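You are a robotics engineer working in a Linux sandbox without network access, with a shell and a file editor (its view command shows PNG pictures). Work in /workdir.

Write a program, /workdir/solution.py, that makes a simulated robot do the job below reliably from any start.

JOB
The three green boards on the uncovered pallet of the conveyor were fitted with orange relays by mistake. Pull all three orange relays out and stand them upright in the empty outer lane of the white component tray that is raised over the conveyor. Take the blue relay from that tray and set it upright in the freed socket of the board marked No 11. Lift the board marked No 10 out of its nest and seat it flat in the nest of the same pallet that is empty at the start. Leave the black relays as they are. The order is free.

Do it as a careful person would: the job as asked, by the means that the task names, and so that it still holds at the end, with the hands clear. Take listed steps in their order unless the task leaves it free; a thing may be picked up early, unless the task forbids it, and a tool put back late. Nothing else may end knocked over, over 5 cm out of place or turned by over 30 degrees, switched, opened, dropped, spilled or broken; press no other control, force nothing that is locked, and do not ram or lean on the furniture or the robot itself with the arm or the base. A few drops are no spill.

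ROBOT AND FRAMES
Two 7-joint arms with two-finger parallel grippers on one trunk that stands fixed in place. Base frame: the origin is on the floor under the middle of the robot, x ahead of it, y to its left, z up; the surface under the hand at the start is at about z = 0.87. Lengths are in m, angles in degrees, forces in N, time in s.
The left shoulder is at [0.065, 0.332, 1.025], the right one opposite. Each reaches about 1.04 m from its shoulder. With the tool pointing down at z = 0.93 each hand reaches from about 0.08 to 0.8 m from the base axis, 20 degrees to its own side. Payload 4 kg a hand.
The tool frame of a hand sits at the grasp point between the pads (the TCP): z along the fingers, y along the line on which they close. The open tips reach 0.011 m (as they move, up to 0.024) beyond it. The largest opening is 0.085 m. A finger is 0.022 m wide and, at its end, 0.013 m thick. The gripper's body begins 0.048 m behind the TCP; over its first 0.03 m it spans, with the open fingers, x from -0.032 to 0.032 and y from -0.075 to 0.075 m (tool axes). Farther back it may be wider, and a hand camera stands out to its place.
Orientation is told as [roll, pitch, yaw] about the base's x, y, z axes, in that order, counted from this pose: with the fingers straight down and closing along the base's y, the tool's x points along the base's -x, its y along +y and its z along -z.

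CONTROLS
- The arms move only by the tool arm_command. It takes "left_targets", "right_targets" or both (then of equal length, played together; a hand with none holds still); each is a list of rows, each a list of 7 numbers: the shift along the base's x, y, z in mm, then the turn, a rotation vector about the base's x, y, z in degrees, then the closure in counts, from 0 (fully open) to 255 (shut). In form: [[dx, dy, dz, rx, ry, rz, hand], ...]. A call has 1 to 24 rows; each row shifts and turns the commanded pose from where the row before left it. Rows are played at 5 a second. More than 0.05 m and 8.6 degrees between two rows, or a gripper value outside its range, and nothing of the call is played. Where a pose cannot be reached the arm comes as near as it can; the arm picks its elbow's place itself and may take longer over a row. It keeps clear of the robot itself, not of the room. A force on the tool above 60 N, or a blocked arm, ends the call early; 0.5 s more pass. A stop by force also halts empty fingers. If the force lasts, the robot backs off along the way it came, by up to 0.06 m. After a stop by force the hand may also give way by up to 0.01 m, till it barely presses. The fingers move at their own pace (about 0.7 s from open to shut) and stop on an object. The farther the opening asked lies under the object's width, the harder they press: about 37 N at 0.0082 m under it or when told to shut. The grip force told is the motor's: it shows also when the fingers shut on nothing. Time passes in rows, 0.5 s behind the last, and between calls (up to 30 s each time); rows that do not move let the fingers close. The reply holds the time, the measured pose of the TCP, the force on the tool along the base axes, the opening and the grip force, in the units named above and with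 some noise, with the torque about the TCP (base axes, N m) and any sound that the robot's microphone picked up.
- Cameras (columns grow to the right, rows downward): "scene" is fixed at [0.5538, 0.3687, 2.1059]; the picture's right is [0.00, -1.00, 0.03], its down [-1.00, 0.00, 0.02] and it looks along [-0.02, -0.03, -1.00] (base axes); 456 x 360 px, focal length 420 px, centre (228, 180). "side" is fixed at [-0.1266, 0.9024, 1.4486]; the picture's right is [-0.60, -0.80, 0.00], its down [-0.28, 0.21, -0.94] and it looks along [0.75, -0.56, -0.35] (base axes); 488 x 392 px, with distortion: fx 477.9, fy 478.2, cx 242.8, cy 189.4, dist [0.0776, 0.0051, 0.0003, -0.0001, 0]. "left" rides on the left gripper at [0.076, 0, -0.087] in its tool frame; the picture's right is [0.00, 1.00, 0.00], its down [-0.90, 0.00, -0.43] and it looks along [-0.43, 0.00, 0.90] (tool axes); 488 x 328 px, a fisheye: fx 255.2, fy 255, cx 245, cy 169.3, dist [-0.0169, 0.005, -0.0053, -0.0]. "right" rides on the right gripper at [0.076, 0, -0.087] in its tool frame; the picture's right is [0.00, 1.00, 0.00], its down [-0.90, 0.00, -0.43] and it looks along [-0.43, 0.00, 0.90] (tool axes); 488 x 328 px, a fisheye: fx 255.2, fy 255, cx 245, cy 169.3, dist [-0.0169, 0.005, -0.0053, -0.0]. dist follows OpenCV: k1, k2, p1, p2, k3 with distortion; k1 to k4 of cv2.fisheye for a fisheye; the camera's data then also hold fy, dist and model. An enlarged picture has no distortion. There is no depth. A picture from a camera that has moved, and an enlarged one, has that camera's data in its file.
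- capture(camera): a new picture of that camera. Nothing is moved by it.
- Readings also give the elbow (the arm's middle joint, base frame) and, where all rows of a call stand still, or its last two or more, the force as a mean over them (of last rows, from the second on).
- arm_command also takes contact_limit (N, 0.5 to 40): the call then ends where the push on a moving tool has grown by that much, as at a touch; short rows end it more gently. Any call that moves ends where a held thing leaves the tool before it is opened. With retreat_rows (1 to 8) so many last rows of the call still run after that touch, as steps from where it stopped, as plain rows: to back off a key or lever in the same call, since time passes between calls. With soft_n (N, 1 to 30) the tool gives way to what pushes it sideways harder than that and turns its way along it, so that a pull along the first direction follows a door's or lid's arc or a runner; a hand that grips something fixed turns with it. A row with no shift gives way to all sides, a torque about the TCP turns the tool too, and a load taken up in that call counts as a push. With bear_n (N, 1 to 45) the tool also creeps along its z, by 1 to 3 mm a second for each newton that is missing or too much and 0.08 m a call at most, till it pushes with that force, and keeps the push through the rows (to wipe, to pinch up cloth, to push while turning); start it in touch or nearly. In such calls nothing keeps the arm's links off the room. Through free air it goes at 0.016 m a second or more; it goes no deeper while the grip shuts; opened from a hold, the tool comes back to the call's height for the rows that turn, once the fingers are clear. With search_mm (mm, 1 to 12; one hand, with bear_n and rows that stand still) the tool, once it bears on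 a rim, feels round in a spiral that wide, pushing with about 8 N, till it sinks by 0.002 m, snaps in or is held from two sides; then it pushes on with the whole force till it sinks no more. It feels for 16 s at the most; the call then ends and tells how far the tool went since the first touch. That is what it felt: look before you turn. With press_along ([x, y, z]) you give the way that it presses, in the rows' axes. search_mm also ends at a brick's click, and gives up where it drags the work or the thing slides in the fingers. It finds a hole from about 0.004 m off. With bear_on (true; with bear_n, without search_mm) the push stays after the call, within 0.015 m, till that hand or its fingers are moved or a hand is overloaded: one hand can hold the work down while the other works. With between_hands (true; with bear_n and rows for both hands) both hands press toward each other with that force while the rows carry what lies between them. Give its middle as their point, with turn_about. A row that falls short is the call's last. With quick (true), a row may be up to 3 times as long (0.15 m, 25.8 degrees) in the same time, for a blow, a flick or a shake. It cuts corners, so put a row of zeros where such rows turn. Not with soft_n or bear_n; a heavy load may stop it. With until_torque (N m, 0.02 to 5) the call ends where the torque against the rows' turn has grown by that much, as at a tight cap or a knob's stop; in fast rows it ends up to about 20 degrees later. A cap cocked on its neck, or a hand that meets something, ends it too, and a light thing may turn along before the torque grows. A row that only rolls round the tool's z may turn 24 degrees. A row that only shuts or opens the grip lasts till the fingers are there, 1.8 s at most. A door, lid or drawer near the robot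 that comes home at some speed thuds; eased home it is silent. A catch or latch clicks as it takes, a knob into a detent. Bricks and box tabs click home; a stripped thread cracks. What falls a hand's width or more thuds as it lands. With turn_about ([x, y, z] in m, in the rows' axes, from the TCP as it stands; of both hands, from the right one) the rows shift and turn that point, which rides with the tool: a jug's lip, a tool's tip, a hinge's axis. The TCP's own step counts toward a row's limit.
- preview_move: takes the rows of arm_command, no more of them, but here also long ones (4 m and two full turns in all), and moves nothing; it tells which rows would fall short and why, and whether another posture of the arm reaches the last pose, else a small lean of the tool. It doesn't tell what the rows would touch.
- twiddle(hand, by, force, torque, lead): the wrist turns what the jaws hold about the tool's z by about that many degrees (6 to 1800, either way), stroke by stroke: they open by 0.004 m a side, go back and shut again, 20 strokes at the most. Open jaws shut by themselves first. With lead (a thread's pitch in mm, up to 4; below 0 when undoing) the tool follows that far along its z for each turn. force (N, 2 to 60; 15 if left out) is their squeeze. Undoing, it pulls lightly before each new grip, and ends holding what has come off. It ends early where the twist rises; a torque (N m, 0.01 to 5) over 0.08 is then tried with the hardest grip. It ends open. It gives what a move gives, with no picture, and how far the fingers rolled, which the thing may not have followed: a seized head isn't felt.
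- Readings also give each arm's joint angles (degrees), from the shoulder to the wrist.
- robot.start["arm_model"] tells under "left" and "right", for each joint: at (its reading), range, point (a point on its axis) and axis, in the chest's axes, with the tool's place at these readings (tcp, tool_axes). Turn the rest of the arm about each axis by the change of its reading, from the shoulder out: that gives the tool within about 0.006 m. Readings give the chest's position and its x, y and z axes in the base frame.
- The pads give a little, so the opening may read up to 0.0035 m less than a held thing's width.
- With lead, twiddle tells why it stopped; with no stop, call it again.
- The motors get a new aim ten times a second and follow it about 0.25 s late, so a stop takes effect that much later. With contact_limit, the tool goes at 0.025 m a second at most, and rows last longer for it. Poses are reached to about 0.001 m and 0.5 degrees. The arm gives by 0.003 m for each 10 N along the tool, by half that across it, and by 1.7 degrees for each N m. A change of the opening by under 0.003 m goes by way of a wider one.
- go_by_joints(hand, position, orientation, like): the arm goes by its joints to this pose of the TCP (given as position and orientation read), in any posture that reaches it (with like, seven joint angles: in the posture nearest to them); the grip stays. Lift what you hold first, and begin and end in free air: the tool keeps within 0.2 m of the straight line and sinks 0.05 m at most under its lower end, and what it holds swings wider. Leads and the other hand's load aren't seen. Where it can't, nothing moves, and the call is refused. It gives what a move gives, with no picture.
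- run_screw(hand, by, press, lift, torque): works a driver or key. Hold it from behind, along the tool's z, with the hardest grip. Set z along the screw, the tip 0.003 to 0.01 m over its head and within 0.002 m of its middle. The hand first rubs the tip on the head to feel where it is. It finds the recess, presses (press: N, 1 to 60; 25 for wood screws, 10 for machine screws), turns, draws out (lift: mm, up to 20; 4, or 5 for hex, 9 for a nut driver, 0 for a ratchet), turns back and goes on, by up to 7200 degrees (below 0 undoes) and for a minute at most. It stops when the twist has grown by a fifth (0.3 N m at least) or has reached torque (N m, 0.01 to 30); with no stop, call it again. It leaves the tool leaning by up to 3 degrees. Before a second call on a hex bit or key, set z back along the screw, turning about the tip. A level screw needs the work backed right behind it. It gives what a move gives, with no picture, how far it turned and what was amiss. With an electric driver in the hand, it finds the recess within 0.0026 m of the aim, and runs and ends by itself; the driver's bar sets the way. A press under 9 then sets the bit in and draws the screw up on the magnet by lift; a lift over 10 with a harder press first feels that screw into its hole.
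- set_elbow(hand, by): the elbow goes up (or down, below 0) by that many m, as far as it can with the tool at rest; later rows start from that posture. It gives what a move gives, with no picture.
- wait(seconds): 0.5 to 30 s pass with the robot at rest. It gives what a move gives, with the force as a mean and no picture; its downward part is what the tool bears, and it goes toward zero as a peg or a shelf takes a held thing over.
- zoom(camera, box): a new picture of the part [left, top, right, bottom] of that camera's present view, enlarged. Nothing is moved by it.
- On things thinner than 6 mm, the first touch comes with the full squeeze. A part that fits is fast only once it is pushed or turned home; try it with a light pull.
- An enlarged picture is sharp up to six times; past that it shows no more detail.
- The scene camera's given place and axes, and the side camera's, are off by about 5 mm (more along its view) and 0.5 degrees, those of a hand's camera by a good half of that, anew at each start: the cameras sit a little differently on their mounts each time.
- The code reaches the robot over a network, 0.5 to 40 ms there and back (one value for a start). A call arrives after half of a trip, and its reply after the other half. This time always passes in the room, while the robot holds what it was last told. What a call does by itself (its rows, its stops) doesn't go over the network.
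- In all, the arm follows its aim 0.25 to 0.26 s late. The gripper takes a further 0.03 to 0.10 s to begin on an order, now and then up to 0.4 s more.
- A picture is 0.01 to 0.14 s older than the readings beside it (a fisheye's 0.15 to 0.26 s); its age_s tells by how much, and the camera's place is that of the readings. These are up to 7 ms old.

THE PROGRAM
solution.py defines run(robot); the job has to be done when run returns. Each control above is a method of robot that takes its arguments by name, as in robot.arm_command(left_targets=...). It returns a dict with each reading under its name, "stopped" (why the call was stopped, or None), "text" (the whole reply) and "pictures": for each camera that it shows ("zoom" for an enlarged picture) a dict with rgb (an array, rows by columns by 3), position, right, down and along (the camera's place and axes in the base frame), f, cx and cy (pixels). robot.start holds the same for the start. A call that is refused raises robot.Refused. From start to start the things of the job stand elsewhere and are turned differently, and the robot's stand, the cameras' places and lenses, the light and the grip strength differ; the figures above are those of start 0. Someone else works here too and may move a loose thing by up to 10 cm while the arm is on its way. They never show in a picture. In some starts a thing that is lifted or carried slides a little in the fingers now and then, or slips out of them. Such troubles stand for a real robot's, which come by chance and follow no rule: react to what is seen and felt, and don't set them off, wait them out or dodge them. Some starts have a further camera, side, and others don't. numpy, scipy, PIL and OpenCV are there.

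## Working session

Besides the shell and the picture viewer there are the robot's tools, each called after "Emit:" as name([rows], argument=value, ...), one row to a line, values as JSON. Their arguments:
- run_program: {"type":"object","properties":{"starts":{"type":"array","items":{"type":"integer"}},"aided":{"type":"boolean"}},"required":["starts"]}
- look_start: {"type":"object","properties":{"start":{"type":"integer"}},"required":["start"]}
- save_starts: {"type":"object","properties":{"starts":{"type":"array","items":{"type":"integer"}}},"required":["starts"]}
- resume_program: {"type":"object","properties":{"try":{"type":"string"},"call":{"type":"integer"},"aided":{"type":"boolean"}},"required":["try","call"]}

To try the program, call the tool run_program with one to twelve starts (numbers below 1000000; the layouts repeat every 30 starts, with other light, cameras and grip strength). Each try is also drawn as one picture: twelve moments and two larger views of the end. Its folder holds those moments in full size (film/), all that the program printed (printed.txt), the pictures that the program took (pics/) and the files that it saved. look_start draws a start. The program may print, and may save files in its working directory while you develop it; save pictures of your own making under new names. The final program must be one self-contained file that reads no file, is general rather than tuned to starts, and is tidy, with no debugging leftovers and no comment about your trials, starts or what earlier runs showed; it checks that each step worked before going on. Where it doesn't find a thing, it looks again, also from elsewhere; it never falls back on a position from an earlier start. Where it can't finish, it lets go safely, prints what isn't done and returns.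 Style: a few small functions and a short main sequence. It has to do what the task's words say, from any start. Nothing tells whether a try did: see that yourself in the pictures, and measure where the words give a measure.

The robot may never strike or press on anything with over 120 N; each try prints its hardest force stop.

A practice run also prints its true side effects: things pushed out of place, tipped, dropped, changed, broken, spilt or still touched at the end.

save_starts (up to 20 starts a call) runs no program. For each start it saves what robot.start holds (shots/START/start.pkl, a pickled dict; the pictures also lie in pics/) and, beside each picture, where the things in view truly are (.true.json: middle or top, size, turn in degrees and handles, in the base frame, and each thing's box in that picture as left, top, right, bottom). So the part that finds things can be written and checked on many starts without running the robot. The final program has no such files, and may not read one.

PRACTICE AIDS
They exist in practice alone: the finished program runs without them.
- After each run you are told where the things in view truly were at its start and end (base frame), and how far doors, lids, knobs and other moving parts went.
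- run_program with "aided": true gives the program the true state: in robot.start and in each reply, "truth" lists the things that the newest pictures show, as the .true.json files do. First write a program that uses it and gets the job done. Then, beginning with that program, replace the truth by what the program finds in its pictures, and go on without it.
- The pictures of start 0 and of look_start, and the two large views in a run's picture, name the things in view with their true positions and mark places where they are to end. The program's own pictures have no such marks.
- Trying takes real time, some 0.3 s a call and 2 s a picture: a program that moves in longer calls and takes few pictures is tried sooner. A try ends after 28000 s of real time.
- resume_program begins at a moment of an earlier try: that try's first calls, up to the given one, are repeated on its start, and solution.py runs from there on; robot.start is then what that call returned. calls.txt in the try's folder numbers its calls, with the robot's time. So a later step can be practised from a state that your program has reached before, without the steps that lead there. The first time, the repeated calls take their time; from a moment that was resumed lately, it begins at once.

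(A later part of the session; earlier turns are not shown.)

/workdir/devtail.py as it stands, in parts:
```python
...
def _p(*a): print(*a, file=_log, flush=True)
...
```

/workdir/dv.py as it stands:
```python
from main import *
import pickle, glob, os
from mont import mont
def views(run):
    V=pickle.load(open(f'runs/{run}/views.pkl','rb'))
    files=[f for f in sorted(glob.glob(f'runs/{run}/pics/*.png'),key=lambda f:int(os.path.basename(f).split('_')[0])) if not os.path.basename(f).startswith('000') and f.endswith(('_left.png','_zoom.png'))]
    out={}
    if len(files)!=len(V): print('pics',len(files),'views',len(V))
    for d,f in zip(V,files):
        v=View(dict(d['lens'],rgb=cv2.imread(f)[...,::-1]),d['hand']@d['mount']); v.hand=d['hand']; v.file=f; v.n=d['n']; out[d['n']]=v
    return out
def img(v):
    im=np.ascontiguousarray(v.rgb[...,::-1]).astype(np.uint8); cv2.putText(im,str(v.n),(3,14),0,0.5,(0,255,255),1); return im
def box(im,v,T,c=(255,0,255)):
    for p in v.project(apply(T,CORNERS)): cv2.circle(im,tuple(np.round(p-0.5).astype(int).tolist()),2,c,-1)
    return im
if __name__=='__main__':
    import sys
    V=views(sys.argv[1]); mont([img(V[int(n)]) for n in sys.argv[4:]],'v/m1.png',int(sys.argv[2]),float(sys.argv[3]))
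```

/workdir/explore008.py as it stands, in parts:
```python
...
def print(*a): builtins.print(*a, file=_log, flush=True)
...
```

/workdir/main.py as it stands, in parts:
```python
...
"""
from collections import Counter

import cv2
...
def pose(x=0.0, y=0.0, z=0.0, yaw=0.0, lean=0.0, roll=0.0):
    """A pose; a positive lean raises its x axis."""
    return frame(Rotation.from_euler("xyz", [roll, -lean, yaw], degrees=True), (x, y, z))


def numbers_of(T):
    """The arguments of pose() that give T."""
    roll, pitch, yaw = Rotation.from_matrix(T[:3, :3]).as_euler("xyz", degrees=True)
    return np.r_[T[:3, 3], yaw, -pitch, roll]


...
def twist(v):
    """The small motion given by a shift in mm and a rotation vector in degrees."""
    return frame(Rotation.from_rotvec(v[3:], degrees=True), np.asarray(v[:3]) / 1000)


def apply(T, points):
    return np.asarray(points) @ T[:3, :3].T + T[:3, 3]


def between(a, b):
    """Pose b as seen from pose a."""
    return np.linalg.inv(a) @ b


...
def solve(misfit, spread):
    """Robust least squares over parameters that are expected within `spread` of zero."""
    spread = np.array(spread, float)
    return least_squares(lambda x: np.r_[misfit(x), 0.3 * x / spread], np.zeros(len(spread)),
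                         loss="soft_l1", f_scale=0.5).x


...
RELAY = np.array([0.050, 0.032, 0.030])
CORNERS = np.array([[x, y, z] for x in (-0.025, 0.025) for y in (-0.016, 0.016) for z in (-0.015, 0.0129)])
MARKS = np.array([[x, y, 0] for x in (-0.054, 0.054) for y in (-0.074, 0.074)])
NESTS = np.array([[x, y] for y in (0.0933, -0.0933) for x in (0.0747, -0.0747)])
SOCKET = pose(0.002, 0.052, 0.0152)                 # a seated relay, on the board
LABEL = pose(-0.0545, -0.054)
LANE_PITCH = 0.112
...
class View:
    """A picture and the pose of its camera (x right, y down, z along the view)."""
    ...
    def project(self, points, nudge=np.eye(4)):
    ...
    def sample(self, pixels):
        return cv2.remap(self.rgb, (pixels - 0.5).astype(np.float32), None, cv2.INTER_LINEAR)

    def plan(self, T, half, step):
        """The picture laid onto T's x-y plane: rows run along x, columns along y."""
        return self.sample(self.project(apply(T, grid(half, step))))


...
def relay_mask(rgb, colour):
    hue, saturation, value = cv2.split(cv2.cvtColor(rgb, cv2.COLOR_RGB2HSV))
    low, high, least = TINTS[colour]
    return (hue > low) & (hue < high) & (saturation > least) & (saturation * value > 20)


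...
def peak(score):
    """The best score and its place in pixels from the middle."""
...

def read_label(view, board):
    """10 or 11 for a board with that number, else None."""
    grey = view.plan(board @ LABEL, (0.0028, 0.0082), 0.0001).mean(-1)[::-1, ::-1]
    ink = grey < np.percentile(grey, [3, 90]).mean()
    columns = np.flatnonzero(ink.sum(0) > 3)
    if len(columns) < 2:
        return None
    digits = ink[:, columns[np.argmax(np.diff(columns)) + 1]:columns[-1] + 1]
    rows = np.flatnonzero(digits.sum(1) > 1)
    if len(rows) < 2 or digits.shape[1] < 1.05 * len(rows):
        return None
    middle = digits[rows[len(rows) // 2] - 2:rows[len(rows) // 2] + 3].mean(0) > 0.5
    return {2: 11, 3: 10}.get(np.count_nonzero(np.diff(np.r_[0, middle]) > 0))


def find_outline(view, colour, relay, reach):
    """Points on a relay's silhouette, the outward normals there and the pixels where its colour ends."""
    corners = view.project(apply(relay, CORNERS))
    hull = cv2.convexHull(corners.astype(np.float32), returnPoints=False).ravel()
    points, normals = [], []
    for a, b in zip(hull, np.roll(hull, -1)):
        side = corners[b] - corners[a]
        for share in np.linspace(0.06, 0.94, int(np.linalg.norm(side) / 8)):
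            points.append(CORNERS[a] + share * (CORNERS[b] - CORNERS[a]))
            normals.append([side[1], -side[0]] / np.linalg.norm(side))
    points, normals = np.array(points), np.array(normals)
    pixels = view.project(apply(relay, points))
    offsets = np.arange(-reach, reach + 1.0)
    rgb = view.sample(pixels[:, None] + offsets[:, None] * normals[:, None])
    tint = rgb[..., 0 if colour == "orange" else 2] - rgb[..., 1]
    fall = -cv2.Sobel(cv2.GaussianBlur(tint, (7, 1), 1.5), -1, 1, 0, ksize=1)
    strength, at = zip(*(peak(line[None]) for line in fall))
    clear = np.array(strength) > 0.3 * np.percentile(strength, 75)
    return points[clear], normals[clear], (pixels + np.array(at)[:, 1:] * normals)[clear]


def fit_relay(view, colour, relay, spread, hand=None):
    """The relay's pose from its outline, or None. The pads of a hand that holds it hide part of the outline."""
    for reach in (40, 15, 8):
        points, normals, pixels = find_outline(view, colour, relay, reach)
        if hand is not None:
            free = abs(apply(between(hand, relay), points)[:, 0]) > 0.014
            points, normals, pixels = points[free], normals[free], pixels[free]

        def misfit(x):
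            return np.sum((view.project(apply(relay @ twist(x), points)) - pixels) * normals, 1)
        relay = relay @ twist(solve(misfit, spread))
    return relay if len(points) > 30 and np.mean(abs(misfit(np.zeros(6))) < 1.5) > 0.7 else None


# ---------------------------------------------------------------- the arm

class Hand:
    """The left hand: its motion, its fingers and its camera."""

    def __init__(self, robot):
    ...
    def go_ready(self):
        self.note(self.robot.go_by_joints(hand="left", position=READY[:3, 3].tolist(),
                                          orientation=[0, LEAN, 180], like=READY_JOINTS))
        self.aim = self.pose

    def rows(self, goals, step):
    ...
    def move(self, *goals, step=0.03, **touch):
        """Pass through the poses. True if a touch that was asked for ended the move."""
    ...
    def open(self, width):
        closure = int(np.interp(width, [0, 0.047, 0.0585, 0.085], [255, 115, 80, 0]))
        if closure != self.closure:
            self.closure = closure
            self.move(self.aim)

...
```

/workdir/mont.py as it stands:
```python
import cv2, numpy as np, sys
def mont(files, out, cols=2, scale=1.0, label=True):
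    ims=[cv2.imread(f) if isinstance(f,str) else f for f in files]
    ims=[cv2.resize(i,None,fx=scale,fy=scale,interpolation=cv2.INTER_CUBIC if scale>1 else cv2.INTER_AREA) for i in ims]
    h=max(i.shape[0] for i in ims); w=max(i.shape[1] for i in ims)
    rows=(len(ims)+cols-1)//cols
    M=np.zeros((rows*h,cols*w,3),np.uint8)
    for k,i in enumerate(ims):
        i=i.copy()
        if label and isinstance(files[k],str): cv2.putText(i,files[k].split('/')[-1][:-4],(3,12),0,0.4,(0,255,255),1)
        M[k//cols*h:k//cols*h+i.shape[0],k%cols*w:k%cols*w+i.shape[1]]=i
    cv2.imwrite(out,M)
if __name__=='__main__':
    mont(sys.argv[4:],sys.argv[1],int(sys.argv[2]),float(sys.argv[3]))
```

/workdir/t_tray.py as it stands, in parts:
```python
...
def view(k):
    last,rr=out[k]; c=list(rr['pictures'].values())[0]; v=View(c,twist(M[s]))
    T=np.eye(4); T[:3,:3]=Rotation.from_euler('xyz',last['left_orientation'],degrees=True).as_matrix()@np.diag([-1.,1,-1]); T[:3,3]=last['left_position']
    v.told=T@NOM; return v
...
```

View /workdir/v/m1.png

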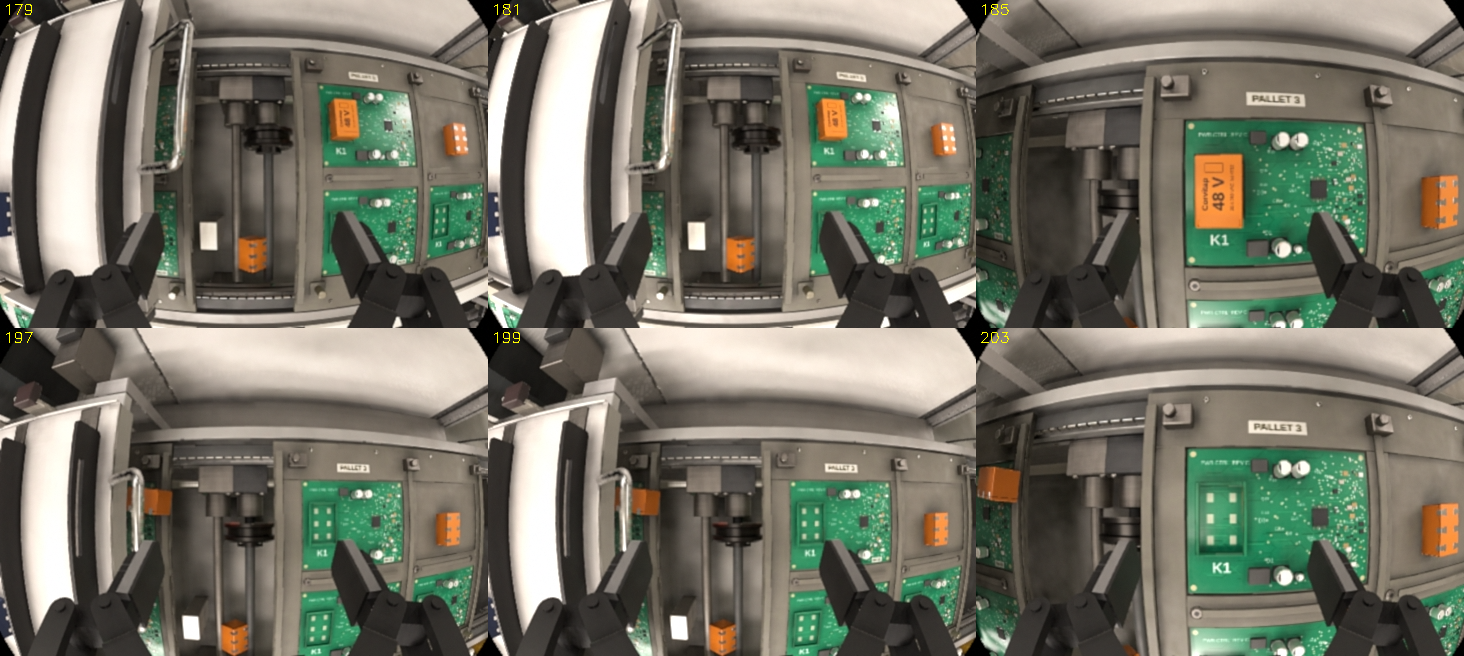

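```bash
cd /workdir && cat > exp2.py <<'EOF'

def run(robot):
    hand = Hand(robot); hand.go_ready()
    hand.move(pose(0.57, 0.5, 1.19, lean=30), pose(0.57, 0.7, 1.19, lean=30))
    for g in (pose(0.57, 0.75, 1.19, lean=30), pose(0.7, 0.85, 1.19, lean=30), pose(0.6, 0.7, 1.19, yaw=-80, lean=30)):
        r = robot.preview_move(left_targets=hand.rows([g], 0.1))
        _p({k: v for k, v in r.items()})
    r = robot.arm_command(left_targets=[[30, 30, 0, 0, 0, 0, 0]] * 5); _p(r['text'])
    r = robot.arm_command(left_targets=[[0, 0, 0, 0, 0, 0, 0]]); _p(r['text'][:300])
    r = robot.arm_command(left_targets=[[-30, -30, 0, 0, 0, 0, 0]] * 2); _p(r['text'][:300])
EOF
cat main.py exp2.py devtail.py > solution.py
```

```text
(no output)
```

Emit:
run_program(starts=[1], aided=true)

```text
start 1: the program ran to its end; ended at 16 s after 8 calls; force stops 0; side effects: none; picture: runs/014_start1/film.png
truly, at the start (base frame, m): relay middle [0.524, 0.3, 0.948], turned -90.0 degrees; third lane of the cell component tray top [0.631, 0.602, 1.064], turned -90.0 degrees; relay middle [0.674, 0.3, 0.948], turned -90.0 degrees; relay middle [0.524, 0.113, 0.948], turned -90.0 degrees; relay middle [0.551, 0.714, 1.079], turned -90.0 degrees; relay socket of board No 11 top [0.674, 0.3, 0.933], turned -90.0 degrees; circuit board middle [0.522, 0.061, 0.941], turned -90.0 degrees; back right nest of pallet 3 top [0.672, 0.061, 0.931], turned -90.0 degrees; main switch middle [0.295, -0.335, 0.79], turned to 90.0 degrees (shut 0.0, open 90.0); emergency stop cover middle [0.291, 0.244, 0.903], turned to -0.0 degrees (shut 0.0, open 135.0); conveyor direction switch middle [0.292, 0.323, 0.885], turned to 0.0 degrees (shut -45.0, open 45.0); conveyor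 emergency stop middle [0.292, 0.244, 0.897], slid to 0.0 (shut 0.0, open 0.007); conveyor key switch middle [0.292, 0.287, 0.885], turned to 0.0 degrees (shut 0.0, open 90.0); conveyor start button middle [0.292, 0.36, 0.875], slid to -0.0 (shut 0.0, open 0.004); conveyor stop button middle [0.292, 0.398, 0.875], slid to -0.0 (shut 0.0, open 0.004); circuit board middle [0.522, 0.248, 0.941], turned -90.0 degrees
truly, at the end (base frame, m): relay middle [0.524, 0.3, 0.948], turned -90.0 degrees; third lane of the cell component tray top [0.631, 0.602, 1.064], turned -90.0 degrees; relay middle [0.674, 0.3, 0.948], turned -90.0 degrees; relay middle [0.524, 0.113, 0.948], turned -90.0 degrees; relay middle [0.551, 0.714, 1.079], turned -90.0 degrees; relay socket of board No 11 top [0.674, 0.3, 0.933], turned -90.0 degrees; circuit board middle [0.522, 0.061, 0.941], turned -90.0 degrees; back right nest of pallet 3 top [0.672, 0.061, 0.931], turned -90.0 degrees; relay middle [0.552, 0.777, 1.079], turned -90.0 degrees; cell component tray middle [0.631, 0.694, 1.071], turned -90.0 degrees; relay middle [0.603, 0.777, 1.079], turned -90.0 degrees; relay middle [0.501, 0.777, 1.079], turned -91.0 degrees; relay middle [0.655, 0.777, 1.079], turned -90.0 degrees; relay middle [0.552, 0.845, 1.079], turned -90.0 degrees; relay middle [0.603, 0.845, 1.079], turned -89.0 degrees; relay middle [0.706, 0.777, 1.079], turned -90.0 degrees
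truly, parts that move: main switch turns from 0 (shut) to 90 (open) degrees: 90 at the start, 90 to 90 on the way, 90 at the end; emergency stop cover turns from 0 (shut) to 135 (open) degrees: -0 at the start, -0 to -0 on the way, -0 at the end; conveyor direction switch turns from -45 (shut) to 45 (open) degrees: 0 at the start, 0 to 0 on the way, 0 at the end; conveyor emergency stop slides from 0 (shut) to 7 (open) mm: 0 at the start, 0 to 0 on the way, 0 at the end; conveyor key switch turns from 0 (shut) to 90 (open) degrees: 0 at the start, 0 to 0 on the way, 0 at the end; conveyor start button slides from 0 (shut) to 4 (open) mm: -0 at the start, -0 to -0 on the way, -0 at the end; conveyor stop button slides from 0 (shut) to 4 (open) mm: -0 at the start, -0 to -0 on the way, -0 at the end
```

```bash
cd /workdir && cut -c1-1100 runs/014_start1/log.txt | grep -v "^right\|^chest"
```

```text
1 go_ 7.1 [0.4999, 0.2696, 1.19] [-0.3, 30.2, 180.0] F [-0.4, 0.6, 0.4] w 0.0853 q [-1, -3, -12, 90, 6, 63, -13] 
      truth 1 [('relay', 524, 300, 948, -90, 0), ('relay', 674, 300, 948, -90, 0), ('relay', 524, 113, 948, -90, 0), ('relay', 551, 714, 1079, -90, 0), ('circu', 522, 61, 941, -90, 0), ('circu', 522, 248, 941, -90, 0), ('circu', 672, 248, 941, -90, 0)]
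2 arm 10.9 [0.5702, 0.7009, 1.1903] [0.4, 29.9, -179.8] F [1.0, 0.5, 0.0] w 0.0853 q [-42, 30, 9, 48, -27, 83, 48] 
{'stopped': None, 'text': 'every row is in reach', 'every row is in reach': '', 'truth': [{'name': 'relay', 'centre': [0.524, 0.3, 0.948], 'size': [0.032, 0.05, 0.03], 'yaw': -90.0, 'tilt': 0, 'foot_top_z': [0.933, 0.963]}, {'name': 'third lane of the cell component tray', 'top': [0.631, 0.602, 1.064], 'size': [0.076, 0.3], 'yaw': -90.0}, {'name': 'relay', 'centre': [0.674, 0.3, 0.948], 'size': [0.032, 0.05, 0.03], 'yaw': -90.0, 'tilt': 0, 'foot_top_z': [0.933, 0.963]}, {'name': 'relay', 'centre': [0.524, 0.113, 0.948], 'size': [0.032, 0.05, 0.03], 'yaw': -90.0, 'tilt': 0, 'foot_top_z': [0.933, 0.963]}, {'name': 'relay', 'centre': [0.551, 0.714, 1.079], 'size': [0.032, 0.05, 0.03], 'yaw': -90.0, 'tilt': 0, 'foot_top_z': [1.064, 1.094]}, {'name': 'relay socket of board No 11', 'top': [0.674, 0.3, 0.933], 'size': [0.034, 0.052], 'yaw': -90.0}, {'name': 'circuit board', 'centre': [0.522, 0.061, 0.941], 'size': [0.158, 0.118, 0.02], 'yaw': -90.0, 'tilt': 0, 'foot_top_z': [0.931, 0.951]}, {'name': 'back right nest of pallet 3', 'top': [0.672, 0.061, 0.931], 'size': [0.161, 0.121], 'yaw': 
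{'stopped': None, 'text': 'left hand would fall short: row 1, 2 (row 1: joint 4 at its end (1 is at the shoulder); short by 0.019 m and 0.0 degrees; no clear posture reaches the last pose from here; it does with the tool turned by [18.0, -21.0, 11.0] degrees about the base axes)', 'left hand would fall short': 'row 1, 2 (row 1: joint 4 at its end (1 is at the shoulder); short by 0.019 m and 0.0 degrees; no clear posture reaches the last pose from here; it does with the tool turned by [18.0, -21.0, 11.0] degrees about the base axes)', 'truth': [{'name': 'relay', 'centre': [0.524, 0.3, 0.948], 'size': [0.032, 0.05, 0.03], 'yaw': -90.0, 'tilt': 0, 'foot_top_z': [0.933, 0.963]}, {'name': 'third lane of the cell component tray', 'top': [0.631, 0.602, 1.064], 'size': [0.076, 0.3], 'yaw': -90.0}, {'name': 'relay', 'centre': [0.674, 0.3, 0.948], 'size': [0.032, 0.05, 0.03], 'yaw': -90.0, 'tilt': 0, 'foot_top_z': [0.933, 0.963]}, {'name': 'relay', 'centre': [0.524, 0.113, 0.948], 'size': [0.032, 0.05, 0.03], 'yaw': -90.0, 'tilt': 0, 'foot_top_z': [0.933, 0.963]}, {'name': 'relay', 'centre': [
{'stopped': None, 'text': 'left hand would fall short: row 5, 6, 7, 8, 9, 10, 11 (row 5: joint 4 at its end (1 is at the shoulder); short by 0.003 m and 6.0 degrees; no clear posture reaches the last pose from here)', 'left hand would fall short': 'row 5, 6, 7, 8, 9, 10, 11 (row 5: joint 4 at its end (1 is at the shoulder); short by 0.003 m and 6.0 degrees; no clear posture reaches the last pose from here)', 'truth': [{'name': 'relay', 'centre': [0.524, 0.3, 0.948], 'size': [0.032, 0.05, 0.03], 'yaw': -90.0, 'tilt': 0, 'foot_top_z': [0.933, 0.963]}, {'name': 'third lane of the cell component tray', 'top': [0.631, 0.602, 1.064], 'size': [0.076, 0.3], 'yaw': -90.0}, {'name': 'relay', 'centre':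 [0.674, 0.3, 0.948], 'size': [0.032, 0.05, 0.03], 'yaw': -90.0, 'tilt': 0, 'foot_top_z': [0.933, 0.963]}, {'name': 'relay', 'centre': [0.524, 0.113, 0.948], 'size': [0.032, 0.05, 0.03], 'yaw': -90.0, 'tilt': 0, 'foot_top_z': [0.933, 0.963]}, {'name': 'relay', 'centre': [0.551, 0.714, 1.079], 'size': [0.032, 0.05, 0.03], 'yaw': -90.0, 'tilt': 0, 'foot_top_z': [1.064, 1.094]}, {'name': 'relay socke
6 arm 12.9 [0.627, 0.7568, 1.19] [0.2, 30.0, -179.8] F [-0.4, -1.2, -0.3] w 0.0853 q [-46, 53, 9, 2, -30, 103, 37]  left hand out of reach, approached as far as the arm can: row 2 (row 2: joint 4 at its end (1 is at the shoulder); short by 0.005 m and 0.0 degrees)
time: 12.9
left_position: [0.627, 0.7568, 1.19]
left_orientation: [0.2, 30.0, -179.8]
left_ft_force: [-0.4, -1.2, -0.3]
left_moment: [0.07, 0.03, 0.03]
left_gripper_width: 0.0853
left_grasp_force: 0.0
left_joint angles: [-46.0, 53.0, 8.8, 1.8, -30.5, 102.6, 37.1]
left_elbow: [0.2929, 0.5761, 1.2783]
left hand out of reach, approached as far as the arm can: row 2 (row 2: joint 4 at its end (1 is at the shoulder); short by 0.005 m and 0.0 degrees)
left joints allow a turn about the tool's z of: [130.0, -210.0]
time: 13.6
left_position: [0.6271, 0.757, 1.1892]
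left_orientation: [0.3, 29.9, -179.7]
left_ft_force: [-0.1, -0.4, 0.8]
left_mean force: [0.19, -0.02, 0.25]
left_moment: [-0.02, -0.03, 0.02]
left_gripper_width: 0.0853
left_grasp_force: 0.0
left_joint angles: [-46.0, 53.0, 8.8, 1.9, -30.5, 102.6, 37
8 arm 16.2 [0.5666, 0.6969, 1.189] [0.3, 29.9, -179.7] F [0.0, 0.0, -0.2] w 0.0853 q [-42, 28, 10, 50, -28, 82, 48] 
time: 16.2
left_position: [0.5666, 0.6969, 1.189]
left_orientation: [0.3, 29.9, -179.7]
left_ft_force: [0.0, 0.0, -0.2]
left_moment: [0.03, -0.01, 0.02]
left_gripper_width: 0.0853
left_grasp_force: 0.1
left_joint angles: [-41.6, 28.5, 10.0, 50.1, -27.5, 82.1, 48.5]
left_elbow: [0.2063, 0.467, 1.392]
```

```bash
cd /workdir && cat > t_label.py <<'EOF'
from dv import *
import re, sys
def cases(runs):
    out=[]
    for run in runs:
        try: V=views(run)
        except Exception as e: print(run,e); continue
        log=open(f'runs/{run}/log.txt').read()
        cal=[l for l in log.split('\n') if '* calibrate' in l]
        if not cal: continue
        B=[pose(*[float(x)/1000 for x in m[:3]],float(m[3])) for m in re.findall(r'<([-\d.]+) ([-\d.]+) ([-\d.]+) \| r[-\d.]+ l[-\d.]+ y([-\d.]+)>',cal[-1].split('->')[1])]
        ns=[int(n) for n in re.findall(r'read_label \[view(\d+)\]',log)]
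        for n,b,t in zip(ns,B,(9,11,10)): out.append((run,V[n],b,t))
    return out
if __name__=='__main__':
    C=cases([f'012_start{i}' for i in range(6)]+['013_start1'])
    ims=[]
    for run,v,b,t in C:
        g=v.plan(b@LABEL,(0.0045,0.0105),0.0001)[::-1,::-1]
        im=np.ascontiguousarray(g[...,::-1]).astype(np.uint8)
        cv2.rectangle(im,(105-82,45-28),(105+82,45+28),(0,0,255),1)
        cv2.putText(im,str(read_label(v,b)),(2,12),0,0.4,(0,255,255),1); ims.append(im)
    mont(ims,'v/m1.png',6,1.0)
EOF
python3 t_label.py
```

```text
(no output)
```

View /workdir/v/m1.png

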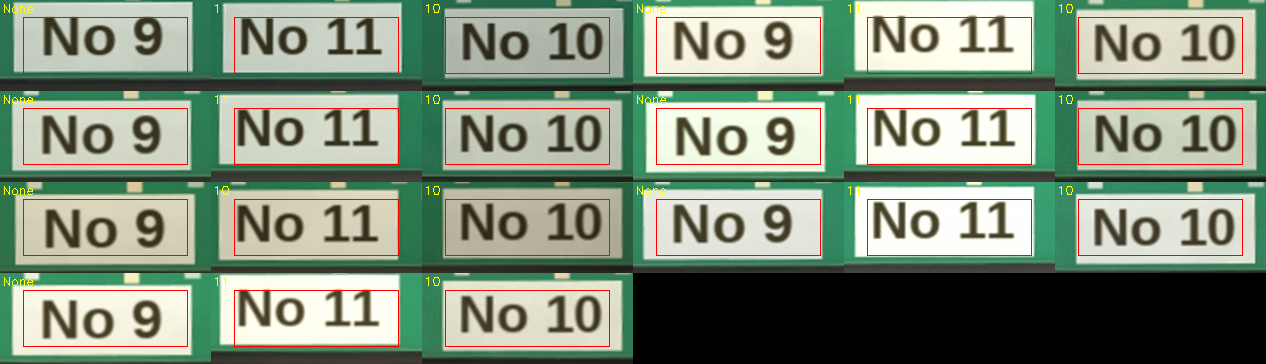

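```bash
cd /workdir && python3 - <<'EOF'
s=open('main.py').read()
old=s[s.index("def read_label(view, board):"):s.index("def find_outline")]
new='''def read_label(view, board):
    """10 or 11 for a board with that number, else None: told by the text's width and its closed loops."""
    red = view.plan(board @ LABEL, (0.005, 0.012), 0.0001)[..., 0]
    white = np.uint8(red > np.percentile(red, [5, 85]).mean())
    contours, tree = cv2.findContours(white, cv2.RETR_TREE, cv2.CHAIN_APPROX_SIMPLE)
    if tree is None:
        return None
    areas, parents = np.array([cv2.contourArea(contour) for contour in contours]), tree[0, :, 3]
    glyphs = np.flatnonzero((parents == np.argmax(areas)) & (areas > 150))
    if len(glyphs) == 0 or np.ptp(np.concatenate([contours[i] for i in glyphs])[..., 0]) < 132:
        return None
    return {1: 11, 2: 10}.get(np.count_nonzero(np.isin(parents, glyphs) & (areas > 15)))


'''
s=s.replace(old,new).replace("LABEL = pose(-0.0545, -0.054)","LABEL = pose(-0.0542, -0.054)")
open('main.py','w').write(s)
EOF
python3 - <<'EOF'
from t_label import *
C=cases([f'012_start{i}' for i in range(6)]+['013_start1'])
rng=np.random.default_rng(0)
for blur,noise in ((0,0),(2,4),(3,6),(4,8),(5,8)):
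    res=[]
    for run,v,b,t in C:
        w=View(dict(v.lens,rgb=np.clip((cv2.GaussianBlur(v.rgb,(0,0),blur) if blur else v.rgb)+rng.normal(0,noise+1e-6,v.rgb.shape),0,255)),v.camera)
        r=read_label(w,b@pose(*rng.uniform(-.0007,.0007,2))); res.append('.' if r==(None if t==9 else t) else str(r))
    print(blur,noise,' '.join(res))
EOF
```

```text
0 0 . . . . . . . . . . . . . . . . . . . . .
2 4 . . . . . . . . . . . . . . . . . . . . .
3 6 . None 11 . None None . None 11 . None . . None 11 . None . . None None
4 8 . None None . None None . None None . None None . None None . None None . None None
5 8 . None None . None None . None None . None None . None None . None None . None None
```

```bash
cd /workdir && cp main.py main_v1.py && python3 - <<'EOF'
s=open('main.py').read()
s=s.replace("white = np.uint8(red > np.percentile(red, [5, 85]).mean())","white = np.uint8(red > np.percentile(red, [3, 85]) @ [0.56, 0.44])")
old=s[s.index("def find_outline"):s.index("# ---------------------------------------------------------------- the arm")]
new='''def find_outline(view, colour, relay, reach):
    """Points on a relay's silhouette, the outward normals, the pixels where its colour ends and if it does."""
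    corners = view.project(apply(relay, CORNERS))
    hull = cv2.convexHull(corners.astype(np.float32), returnPoints=False).ravel()
    points, normals = [], []
    for a, b in zip(hull, np.roll(hull, -1)):
        side = corners[b] - corners[a]
        for share in np.linspace(0.06, 0.94, int(np.clip(np.linalg.norm(side) / 8, 1, 60))):
            points.append(CORNERS[a] + share * (CORNERS[b] - CORNERS[a]))
            normals.append([side[1], -side[0]] / np.linalg.norm(side))
    points, normals = np.array(points), np.array(normals)
    pixels = view.project(apply(relay, points))
    rgb = view.sample(pixels[:, None] + np.arange(-reach, reach + 1)[:, None] * normals[:, None])
    tint = rgb[..., 0 if colour == "orange" else 2] - rgb[..., 1]
    fall = -cv2.Sobel(cv2.GaussianBlur(tint, (7, 1), 1.5), -1, 1, 0, ksize=1)
    strength, at = map(np.array, zip(*(peak(line[None]) for line in fall)))
    return points, normals, pixels + at[:, 1:] * normals, strength > max(3, 0.3 * np.percentile(strength, 75))


def fit_relay(views, colour, relay, spread, hand=None):
    """Fit a relay to its outline. Gives the share of the outline that agrees, and the pose."""
    for reach in (40, 15, 8):
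        outlines = [find_outline(view, colour, relay, reach) for view in views]
        clear = np.concatenate([outline[3] for outline in outlines])
        if hand is not None:                            # the pads hide the middle
            clear &= abs(apply(between(hand, relay), outlines[0][0])[:, 0]) > 0.014

        def misfit(x):
            return np.concatenate([np.sum((view.project(apply(relay @ twist(x), points)) - pixels) * normals, 1)
                                   for view, (points, normals, pixels, _) in zip(views, outlines)])[clear]
        relay = relay @ twist(solve(misfit, spread))
    return np.sum(abs(misfit(np.zeros(6))) < 1.5) / len(clear), relay


def tab_evidence(views, colour, relay):
    """Counts the rows of metal tabs that are seen where this pose has them, less those that are missing."""
    evidence = 0
    for view in views:
        for row in TAB_ROWS:
            eye = between(relay @ row, view.camera)[:3, 3]
            if eye[2] > 0.3 * np.linalg.norm(eye):
                shares = [relay_mask(view.plan(relay @ row @ pose(x), (0.0015, 0.001), 0.0005), colour).mean()
                          for x in np.linspace(-0.0172, 0.0172, 5)]
                if min(shares[1::2]) > 0.4:
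                    evidence += 1 if np.median(shares[::2]) < 0.25 else -1
    return evidence


def fit_fallen(views, colour, spot):
    """Fit a relay that may lie any way to several views of it; gives what fit_relay gives."""
    masks = [np.uint8(relay_mask(view.rgb, colour)) for view in views]
    return None


'''
s=s.replace(old,new)
s=s.replace('''MARKS = np''','''TAB_ROWS = [pose(0, side * y, z, roll=side * roll)  # on the sides and underneath, z out of the relay
            for side in (1, -1) for y, z, roll in ((0.016, -0.0103, -90), (0.013, -0.015, 180))]
MARKS = np''')
open('main.py','w').write(s)
EOF
cat > t_fall.py <<'EOF'
from dv import *
import time
V=views('013_start1')
ks=[int(l.split()[1]) for l in open('runs/013_start1/log.txt') if l.startswith('shot')]
T=[pose(.524,.113,.948),pose(.658,.090,.947,roll=-90),pose(.656,.087,.946,roll=180),pose(.657,.084,.947,roll=90),pose(.657,.079,.946,roll=180)]
def f(T): return np.round(numbers_of(T)*[1000,1000,1000,1,1,1],1)
for i,t in enumerate(T):
    vs=[V[k] for k in ks[5*i:5*i+5]]
    for sel in ([0],[0,2,3]):
        w=[vs[j] for j in sel]
        for r in (0,90,180,270):
            t0=time.time(); q,p=fit_relay(w,'orange',t@pose(0.002,0.002,0.002,3,3,r),[9,9,9,20,20,20])
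            print(i,sel,r,round(q,2),f(p),tab_evidence(w,'orange',p),round(time.time()-t0,2))
EOF
python3 t_fall.py
```

```text
0 [0] 0 1.0 [ 5.242e+02  1.131e+02  9.478e+02 -1.000e-01 -1.000e-01  2.000e-01] 0 0.06
0 [0] 90 0.75 [ 5.274e+02  1.121e+02  9.650e+02 -0.000e+00 -2.000e-01  9.020e+01] -1 0.1
0 [0] 180 1.0 [ 5.242e+02  1.131e+02  9.457e+02 -1.000e-01 -1.000e-01 -1.798e+02] -2 0.06
0 [0] 270 0.75 [ 5.274e+02  1.142e+02  9.650e+02 -0.000e+00 -2.000e-01 -8.980e+01] -1 0.09
0 [0, 2, 3] 0 0.81 [ 5.243e+02  1.132e+02  9.480e+02 -0.000e+00  2.000e-01  7.000e-01] 0 0.1
0 [0, 2, 3] 90 0.38 [5.247e+02 1.118e+02 9.477e+02 2.000e-01 6.000e-01 8.800e+01] -5 0.11
0 [0, 2, 3] 180 0.82 [ 5.243e+02  1.132e+02  9.459e+02 -0.000e+00  2.000e-01 -1.793e+02] -8 0.11
0 [0, 2, 3] 270 0.39 [ 5.247e+02  1.139e+02  9.476e+02  2.000e-01  6.000e-01 -9.200e+01] -5 0.11
1 [0] 0 0.67 [ 6.557e+02  9.140e+01  9.562e+02 -3.000e-01 -6.000e-01 -9.050e+01] -1 0.08
1 [0] 90 0.65 [ 6.574e+02  8.960e+01  9.483e+02 -2.000e-01 -1.600e+00  3.000e-01] 0 0.08
1 [0] 180 0.67 [ 6.557e+02  8.930e+01  9.563e+02 -3.000e-01 -6.000e-01  8.950e+01] -1 0.08
1 [0] 270 0.58 [ 6.578e+02  9.150e+01  9.461e+02 -2.000e-01  2.000e-01  1.799e+02] 0 0.08
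1 [0, 2, 3] 0 0.45 [ 6.578e+02  9.210e+01  9.464e+02 -1.000e-01 -2.000e-01 -8.800e+01] 5 0.15
1 [0, 2, 3] 90 0.61 [ 6.577e+02  9.010e+01  9.476e+02 -3.000e-01 -2.000e-01  2.600e+00] 0 0.12
1 [0, 2, 3] 180 0.46 [ 6.578e+02  9.000e+01  9.463e+02 -1.000e-01 -2.000e-01  9.200e+01] -5 0.13
1 [0, 2, 3] 270 0.61 [ 6.577e+02  9.020e+01  9.455e+02 -2.000e-01 -2.000e-01 -1.774e+02] -2 0.12
2 [0] 0 0.82 [ 6.561e+02  8.720e+01  9.440e+02 -2.000e-01  1.000e-01 -1.797e+02] 2 0.06
2 [0] 90 0.57 [ 6.593e+02  8.820e+01  9.634e+02 -2.000e-01 -3.000e-01 -8.950e+01] -1 0.09
2 [0] 180 0.82 [ 6.561e+02  8.720e+01  9.461e+02 -2.000e-01  1.000e-01  3.000e-01] 0 0.06
2 [0] 270 0.56 [ 6.530e+02  8.600e+01  9.635e+02 -2.000e-01  4.000e-01  9.010e+01] -1 0.08
2 [0, 2, 3] 0 0.72 [ 6.561e+02  8.720e+01  9.440e+02 -2.000e-01 -1.000e-01 -1.796e+02] 8 0.1
2 [0, 2, 3] 90 0.51 [ 6.563e+02  8.700e+01  9.432e+02 -3.000e-01  9.000e-01 -8.620e+01] 3 0.1
2 [0, 2, 3] 180 0.72 [ 6.561e+02  8.720e+01  9.461e+02 -2.000e-01 -1.000e-01  4.000e-01] -2 0.1
2 [0, 2, 3] 270 0.51 [ 6.563e+02  8.490e+01  9.430e+02 -3.000e-01  9.000e-01  9.380e+01] -1 0.11
3 [0] 0 0.67 [ 6.592e+02  8.350e+01  9.563e+02 -3.000e-01  2.000e-01  8.990e+01] -1 0.08
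3 [0] 90 0.64 [ 6.574e+02  8.540e+01  9.461e+02 -3.000e-01  5.000e-01  1.797e+02] 0 0.07
3 [0] 180 0.67 [ 6.592e+02  8.560e+01  9.563e+02 -3.000e-01  2.000e-01 -9.010e+01] -1 0.09
3 [0] 270 0.64 [ 6.574e+02  8.540e+01  9.482e+02 -3.000e-01  5.000e-01 -3.000e-01] 0 0.1
3 [0, 2, 3] 0 0.58 [ 6.575e+02  8.290e+01  9.454e+02 -2.000e-01  3.000e-01  9.160e+01] 1 0.14
3 [0, 2, 3] 90 0.64 [ 6.573e+02  8.480e+01  9.453e+02 -6.000e-01 -6.000e-01  1.775e+02] -2 0.16
3 [0, 2, 3] 180 0.58 [ 6.574e+02  8.500e+01  9.454e+02 -3.000e-01  2.000e-01 -8.830e+01] -5 0.14
3 [0, 2, 3] 270 0.65 [ 6.573e+02  8.490e+01  9.474e+02 -5.000e-01 -5.000e-01 -2.500e+00] 0 0.14
4 [0] 0 0.81 [ 6.572e+02  7.890e+01  9.442e+02  1.000e-01 -3.000e-01  1.799e+02] 2 0.06
4 [0] 90 0.58 [ 6.540e+02  8.080e+01  9.632e+02  1.000e-01 -2.000e-01 -9.040e+01] -1 0.1
4 [0] 180 0.81 [ 6.573e+02  7.890e+01  9.463e+02  1.000e-01 -3.000e-01 -1.000e-01] 0 0.05
4 [0] 270 0.58 [ 6.540e+02  7.870e+01  9.632e+02  1.000e-01 -1.000e-01  8.960e+01] -1 0.09
4 [0, 2, 3] 0 0.73 [ 6.572e+02  7.880e+01  9.438e+02  1.000e-01 -2.000e-01  1.796e+02] 8 0.11
4 [0, 2, 3] 90 0.53 [ 6.574e+02  7.840e+01  9.433e+02  2.000e-01  4.000e-01 -8.750e+01] 3 0.1
4 [0, 2, 3] 180 0.73 [ 6.572e+02  7.880e+01  9.459e+02  1.000e-01 -2.000e-01 -4.000e-01] -2 0.1
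4 [0, 2, 3] 270 0.52 [6.574e+02 7.630e+01 9.432e+02 2.000e-01 4.000e-01 9.240e+01] 3 0.11
```

```bash
cd /workdir && cat > t_dims.py <<'EOF'
from dv import *
import main
np.set_printoptions(suppress=True)
V=views('013_start1')
ks=[int(l.split()[1]) for l in open('runs/013_start1/log.txt') if l.startswith('shot')]
T=[pose(.524,.113,.948),pose(.658,.090,.947,roll=-90),pose(.656,.087,.946,roll=180),pose(.657,.084,.947,roll=90),pose(.657,.079,.946,roll=180)]
def f(T): return np.round(numbers_of(T)*[1000,1000,1000,1,1,1],1)
U=np.array([[x,y,z] for x in (-1,1) for y in (-1,1) for z in (-1,1)])
for i,t in enumerate(T):
    vs=[V[k] for k in ks[5*i:5*i+5]]
    h=np.array([.025,.016,.015])
    for reach in (30,15,8,8):
        main.CORNERS=U*h
        O=[find_outline(v,'orange',t,reach) for v in vs]
        def mis(x): return np.concatenate([np.sum((v.project(apply(t@twist(x[:6]),p*(1+x[6:]/1000/h)))-px)*n,1)[c] for v,(p,n,px,c) in zip(vs,O)])
        x=solve(mis,[9,9,9,9,9,9,5,5,5]); r=mis(x); t=t@twist(x[:6]); h=h+x[6:]/1000
    print(i,f(t),np.round(h*2000,2),np.mean(abs(r)<1.5).round(2))
for h in ([.025,.016,.015],[.0249,.0158,.0147],[.0248,.0157,.0146]):
  main.CORNERS=U*np.array(h); print(h)
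  for i,t in enumerate(T):
    vs=[V[k] for k in ks[5*i:5*i+5]]
    for sel in ([0],[0,2,3]):
        w=[vs[j] for j in sel]; out=[]
        for r in (0,90):
            q,p=fit_relay(w,'orange',t@pose(0.002,0.002,0.002,3,3,r),[9,9,9,20,20,20]); out+=[round(q,2),f(p)[:3],tab_evidence(w,'orange',p)]
        print(i,sel,*out)
EOF
python3 t_dims.py
```

```text
0 [524.3 112.9 948.   -0.   -0.   -0.6] [49.87 31.97 26.3 ] 0.85
1 [657.6  90.6 946.   -0.3  -0.5 -89.7] [49.95 30.45 30.02] 0.89
2 [ 655.9   87.2  945.2   -0.2   -0.9 -179.8] [49.84 31.93 28.52] 0.89
3 [657.2  84.5 946.   -0.4  -0.8  89.9] [50.01 30.27 30.06] 0.88
4 [657.   78.8 944.8   0.1  -1.3 179.8] [50.03 32.03 28.39] 0.94
[0.025, 0.016, 0.015]
0 [0] 1.0 [524.2 113.1 945.7] 0 0.8 [525.7 113.1 954.7] -1
0 [0, 2, 3] 0.75 [524.3 113.2 945.9] 0 0.49 [524.5 113.1 946.3] -3
1 [0] 0.88 [657.5  90.5 945.2] 1 0.58 [657.8  91.5 946.1] 0
1 [0, 2, 3] 0.66 [657.8  90.6 945.1] 4 0.52 [657.8  91.  944.8] -1
2 [0] 0.82 [656.1  87.2 944. ] 2 0.62 [654.6  87.1 953.1] 1
2 [0, 2, 3] 0.66 [656.1  87.3 944.1] 8 0.46 [656.2  87.2 944.4] 3
3 [0] 0.88 [657.4  84.4 945.2] 1 0.64 [657.4  85.4 946.1] 0
3 [0, 2, 3] 0.79 [657.4  84.6 945.1] 5 0.44 [657.3  85.  944.8] 0
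4 [0] 0.81 [657.2  78.9 944.2] 2 0.61 [655.6  79.2 952.9] 1
4 [0, 2, 3] 0.64 [657.2  78.8 944.1] 8 0.53 [657.2  78.8 944.2] 3
[0.0249, 0.0158, 0.0147]
0 [0] 0.97 [524.9 113.1 947.2] 0 0.79 [526.1 113.1 957.8] -1
0 [0, 2, 3] 0.77 [524.3 113.2 946.5] 0 0.59 [524.5 113.3 946.6] -3
1 [0] 0.76 [656.1  90.7 947.9] 1 0.58 [658.4  91.1 947.2] 0
1 [0, 2, 3] 0.71 [657.8  90.6 945.7] 4 0.55 [657.8  90.1 946.1] 0
2 [0] 0.76 [655.2  87.2 945.5] 2 0.61 [654.2  87.1 956.2] -1
2 [0, 2, 3] 0.67 [656.1  87.2 944.8] 8 0.59 [656.2  86.7 943.9] 3
3 [0] 0.76 [659.1  84.3 948.1] 1 0.65 [657.5  85.2 947. ] 0
3 [0, 2, 3] 0.65 [657.4  84.5 945.7] 5 0.36 [657.2  84.7 945.5] -2
4 [0] 0.8 [656.6  78.7 945.7] 2 0.6 [655.3  79.4 956.1] -1
4 [0, 2, 3] 0.7 [657.2  78.8 944.6] 8 0.52 [657.3  79.  944.3] 3
[0.0248, 0.0157, 0.0146]
0 [0] 0.86 [525.2 113.1 948.2] 0 0.79 [526.2 113.1 958.9] -1
0 [0, 2, 3] 0.68 [524.4 113.1 946.9] 0 0.55 [524.6 113.1 947.2] -3
1 [0] 0.79 [655.8  90.6 950.2] 1 0.65 [657.4  89.8 947.9] 0
1 [0, 2, 3] 0.65 [657.8  90.6 945.9] 4 0.52 [657.8  90.3 946.1] 0
2 [0] 0.73 [655.   87.2 946.5] 2 0.6 [654.2  87.1 957.3] -1
2 [0, 2, 3] 0.66 [656.1  87.2 945. ] 8 0.51 [656.3  86.8 944.2] 3
3 [0] 0.79 [659.3  84.4 950.3] 1 0.65 [657.4  85.2 947.8] 0
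3 [0, 2, 3] 0.62 [657.4  84.5 945.9] 5 0.34 [657.3  84.7 945.7] -2
4 [0] 0.76 [656.3  78.8 946.7] 2 0.6 [655.2  79.5 957.1] -1
4 [0, 2, 3] 0.53 [657.2  78.8 944.8] 8 0.49 [657.3  78.5 944.4] 4
```

```bash
cd /workdir && python3 - <<'EOF'
s=open('main.py').read()
s=s.replace('''    return points, normals, pixels + at[:, 1:] * normals, strength > max(3, 0.3 * np.percentile(strength, 75))''',
'''    rounding = EDGE_RADIUS * view.lens["f"] / np.linalg.norm((view.camera - relay)[:3, 3])
    clear = strength > max(3, 0.3 * np.percentile(strength, 75))
    return points, normals, pixels + (at[:, 1:] - rounding) * normals, clear''')
s=s.replace('''CORNERS = np.array([[x, y, z] for x in (-0.025, 0.025) for y in (-0.016, 0.016) for z in (-0.015, 0.0129)])''',
'''EDGE_RADIUS = 0.0012
CORNERS = np.array(list(product((-1, 1), repeat=3))) * (RELAY / 2 - EDGE_RADIUS)''')
s=s.replace("from collections import Counter\n","from itertools import product\n")
open('main.py','w').write(s)
EOF
cat > t_dims.py <<'EOF'
from dv import *
import main
np.set_printoptions(suppress=True)
V=views('013_start1')
ks=[int(l.split()[1]) for l in open('runs/013_start1/log.txt') if l.startswith('shot')]
T=[pose(.524,.113,.948),pose(.658,.090,.947,roll=-90),pose(.656,.087,.946,roll=180),pose(.657,.084,.947,roll=90),pose(.657,.079,.946,roll=180)]
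def f(T): return np.round(numbers_of(T)*[1000,1000,1000,1,1,1],1)
U=np.array([[x,y,z] for x in (-1,1) for y in (-1,1) for z in (-1,1)])
for r in (.0008,.0012,.0016,.002):
  main.EDGE_RADIUS=r; main.CORNERS=U*(RELAY/2-r); print(r)
  for i,t in enumerate(T):
    vs=[V[k] for k in ks[5*i:5*i+5]]; out=[]
    for sel in ([0],[0,2,3],[0,1,2,3,4]):
        w=[vs[j] for j in sel]
        q,p=fit_relay(w,'orange',t@pose(0.002,0.002,0.002,3,3),[9,9,9,20,20,20]); out+=[round(q,2),f(p)[:3],tab_evidence(w,'orange',p)]
    print(i,*out)
EOF
python3 t_dims.py
```

```text
0.0008
0 1.0 [524.1 113.1 946.9] 0 0.8 [524.3 113.2 947. ] 0 0.72 [524.3 113.  947.1] 0
1 0.87 [657.4  90.6 946.5] 1 0.78 [657.8  90.6 946. ] 4 0.8 [657.7  90.6 946.2] 6
2 0.78 [655.9  87.1 945.2] 2 0.74 [656.1  87.2 945.1] 8 0.75 [655.9  87.2 945.2] 12
3 0.87 [657.2  84.4 946.5] 1 0.81 [657.4  84.5 946. ] 5 0.75 [657.2  84.4 946.2] 7
4 0.78 [657.1  78.8 945.5] 2 0.74 [657.2  78.8 944.9] 8 0.7 [657.   78.8 944.9] 12
0.0012
0 1.0 [524.1 113.5 946. ] 0 0.71 [524.4 113.1 947.4] 0 0.83 [524.4 113.1 947.4] 0
1 0.88 [657.4  90.3 945.7] 1 0.66 [657.8  90.8 946.5] 4 0.8 [657.7  90.8 946.5] 6
2 0.79 [655.9  87.2 944.4] 2 0.73 [656.2  87.3 945.4] 8 0.77 [656.   87.2 945.5] 12
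3 0.88 [657.2  84.4 945.7] 1 0.66 [657.5  84.3 946.4] 5 0.83 [657.2  84.4 946.4] 7
4 0.79 [657.1  79.  944.7] 2 0.76 [657.2  78.7 945.1] 8 0.76 [657.   78.8 945.1] 12
0.0016
0 0.48 [523.8 113.3 944.9] 0 0.45 [524.3 113.  947.8] -2 0.38 [524.3 113.  947.7] 0
1 0.02 [657.1  91.1 947.9] 1 0.39 [657.8  90.9 947. ] 4 0.36 [657.7  90.8 946.9] 6
2 0.07 [656.4  85.9 934.3] -2 0.29 [656.1  87.1 946. ] 8 0.34 [656.   87.3 945.8] 12
3 0.03 [657.6  82.6 947.7] -1 0.43 [657.5  84.4 947. ] 5 0.3 [657.2  84.5 946.9] 7
4 0.02 [657.   79.4 946. ] 0 0.37 [657.3  78.8 945.7] 8 0.31 [657.1  78.9 945.5] 12
0.002
0 0.02 [523.8 106.5 949.1] 0 0.24 [524.6 113.3 948.1] 0 0.2 [524.5 113.3 948. ] 0
1 0.02 [657.2  91.4 948.4] 1 0.21 [657.9  91.1 947. ] 4 0.13 [657.7  90.6 947. ] 6
2 0.04 [655.4  91.  943.7] -1 0.21 [656.2  87.1 946.1] 8 0.15 [656.   87.2 945.9] 12
3 0.02 [656.7  80.9 948.4] -1 0.19 [658.1  84.3 946.1] -1 0.13 [658.4  83.1 945. ] 1
4 0.02 [656.7  80.  944.2] 2 0.19 [657.1  78.5 945.9] 8 0.14 [657.   78.7 945.7] 12
```

```bash
cd /workdir && python3 - <<'EOF'
s=open('main.py').read()
s=s.replace('''    rounding = EDGE_RADIUS * view.lens["f"] / np.linalg.norm((view.camera - relay)[:3, 3])
''','')
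s=s.replace('''    rgb = view.sample(pixels[:, None] + np.arange(-reach, reach + 1)[:, None] * normals[:, None])
''','''    rounding = EDGE_RADIUS * view.lens["f"] / np.linalg.norm((view.camera - relay)[:3, 3])
    rgb = view.sample(pixels[:, None] + (np.arange(-reach, reach + 1)[:, None] + rounding) * normals[:, None])
''')
s=s.replace("pixels + (at[:, 1:] - rounding) * normals","pixels + at[:, 1:] * normals")
open('main.py','w').write(s)
EOF
python3 t_dims.py
```

```text
0.0008
0 1.0 [524.1 113.1 947. ] 0 0.8 [524.3 113.2 946.9] 0 0.7 [524.3 113.  947.1] 0
1 0.87 [657.3  90.6 946.6] 1 0.77 [657.8  90.6 946.1] 4 0.79 [657.6  90.6 946.2] 6
2 0.78 [656.1  87.2 945.3] 2 0.74 [656.1  87.2 945.1] 8 0.75 [655.9  87.2 945.2] 12
3 0.87 [657.4  84.4 946.6] 1 0.81 [657.4  84.5 946. ] 5 0.75 [657.2  84.4 946.2] 7
4 0.78 [657.1  78.8 945.5] 2 0.74 [657.2  78.8 944.9] 8 0.7 [657.   78.8 944.9] 12
0.0012
0 1.0 [524.  113.1 947.7] 0 0.82 [524.3 113.  947.5] 0 0.75 [524.3 113.  947.6] 0
1 0.88 [657.2  90.6 947.3] 1 0.72 [657.8  90.7 946.5] 4 0.71 [657.7  90.7 946.6] 6
2 0.79 [656.   87.2 946. ] 2 0.66 [656.1  87.3 945.6] 8 0.7 [655.9  87.2 945.6] 12
3 0.87 [657.3  84.4 947.2] 1 0.67 [657.4  84.5 946.6] 5 0.65 [657.2  84.4 946.6] 7
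4 0.79 [657.1  78.8 946.2] 2 0.58 [657.2  78.7 945.4] 8 0.59 [657.   78.8 945.3] 12
0.0016
0 1.0 [523.9 113.1 948.3] 0 0.76 [524.3 113.  947.9] -2 0.74 [524.3 113.  948. ] -2
1 0.87 [657.1  90.5 948. ] 1 0.72 [657.8  91.  947.1] 4 0.62 [657.7  90.7 947. ] 6
2 0.8 [656.   87.2 946.6] 2 0.58 [656.1  87.3 946.1] 8 0.63 [656.   87.2 946. ] 12
3 0.87 [657.1  84.5 947.9] 1 0.57 [657.5  84.3 947.1] 5 0.61 [657.2  84.4 947. ] 7
4 0.8 [657.   78.8 946.8] 2 0.56 [657.2  78.7 945.9] 8 0.58 [657.1  78.7 945.8] 12
0.002
0 1.0 [523.8 113.1 949. ] 0 0.66 [524.3 113.  948.5] -2 0.66 [524.3 113.  948.5] -2
1 0.86 [657.   90.6 948.8] 1 0.65 [657.7  91.5 948.2] 2 0.53 [657.8  90.8 947.5] 6
2 0.76 [656.4  87.1 947.3] 2 0.53 [656.1  87.3 946.6] 8 0.51 [656.   87.3 946.5] 12
3 0.86 [656.8  84.5 948.6] 1 0.53 [657.6  83.7 948.1] 3 0.49 [657.3  84.5 947.5] 7
4 0.77 [656.9  78.8 947.5] 2 0.51 [657.3  78.7 946.4] 8 0.49 [657.2  78.7 946.3] 8
```

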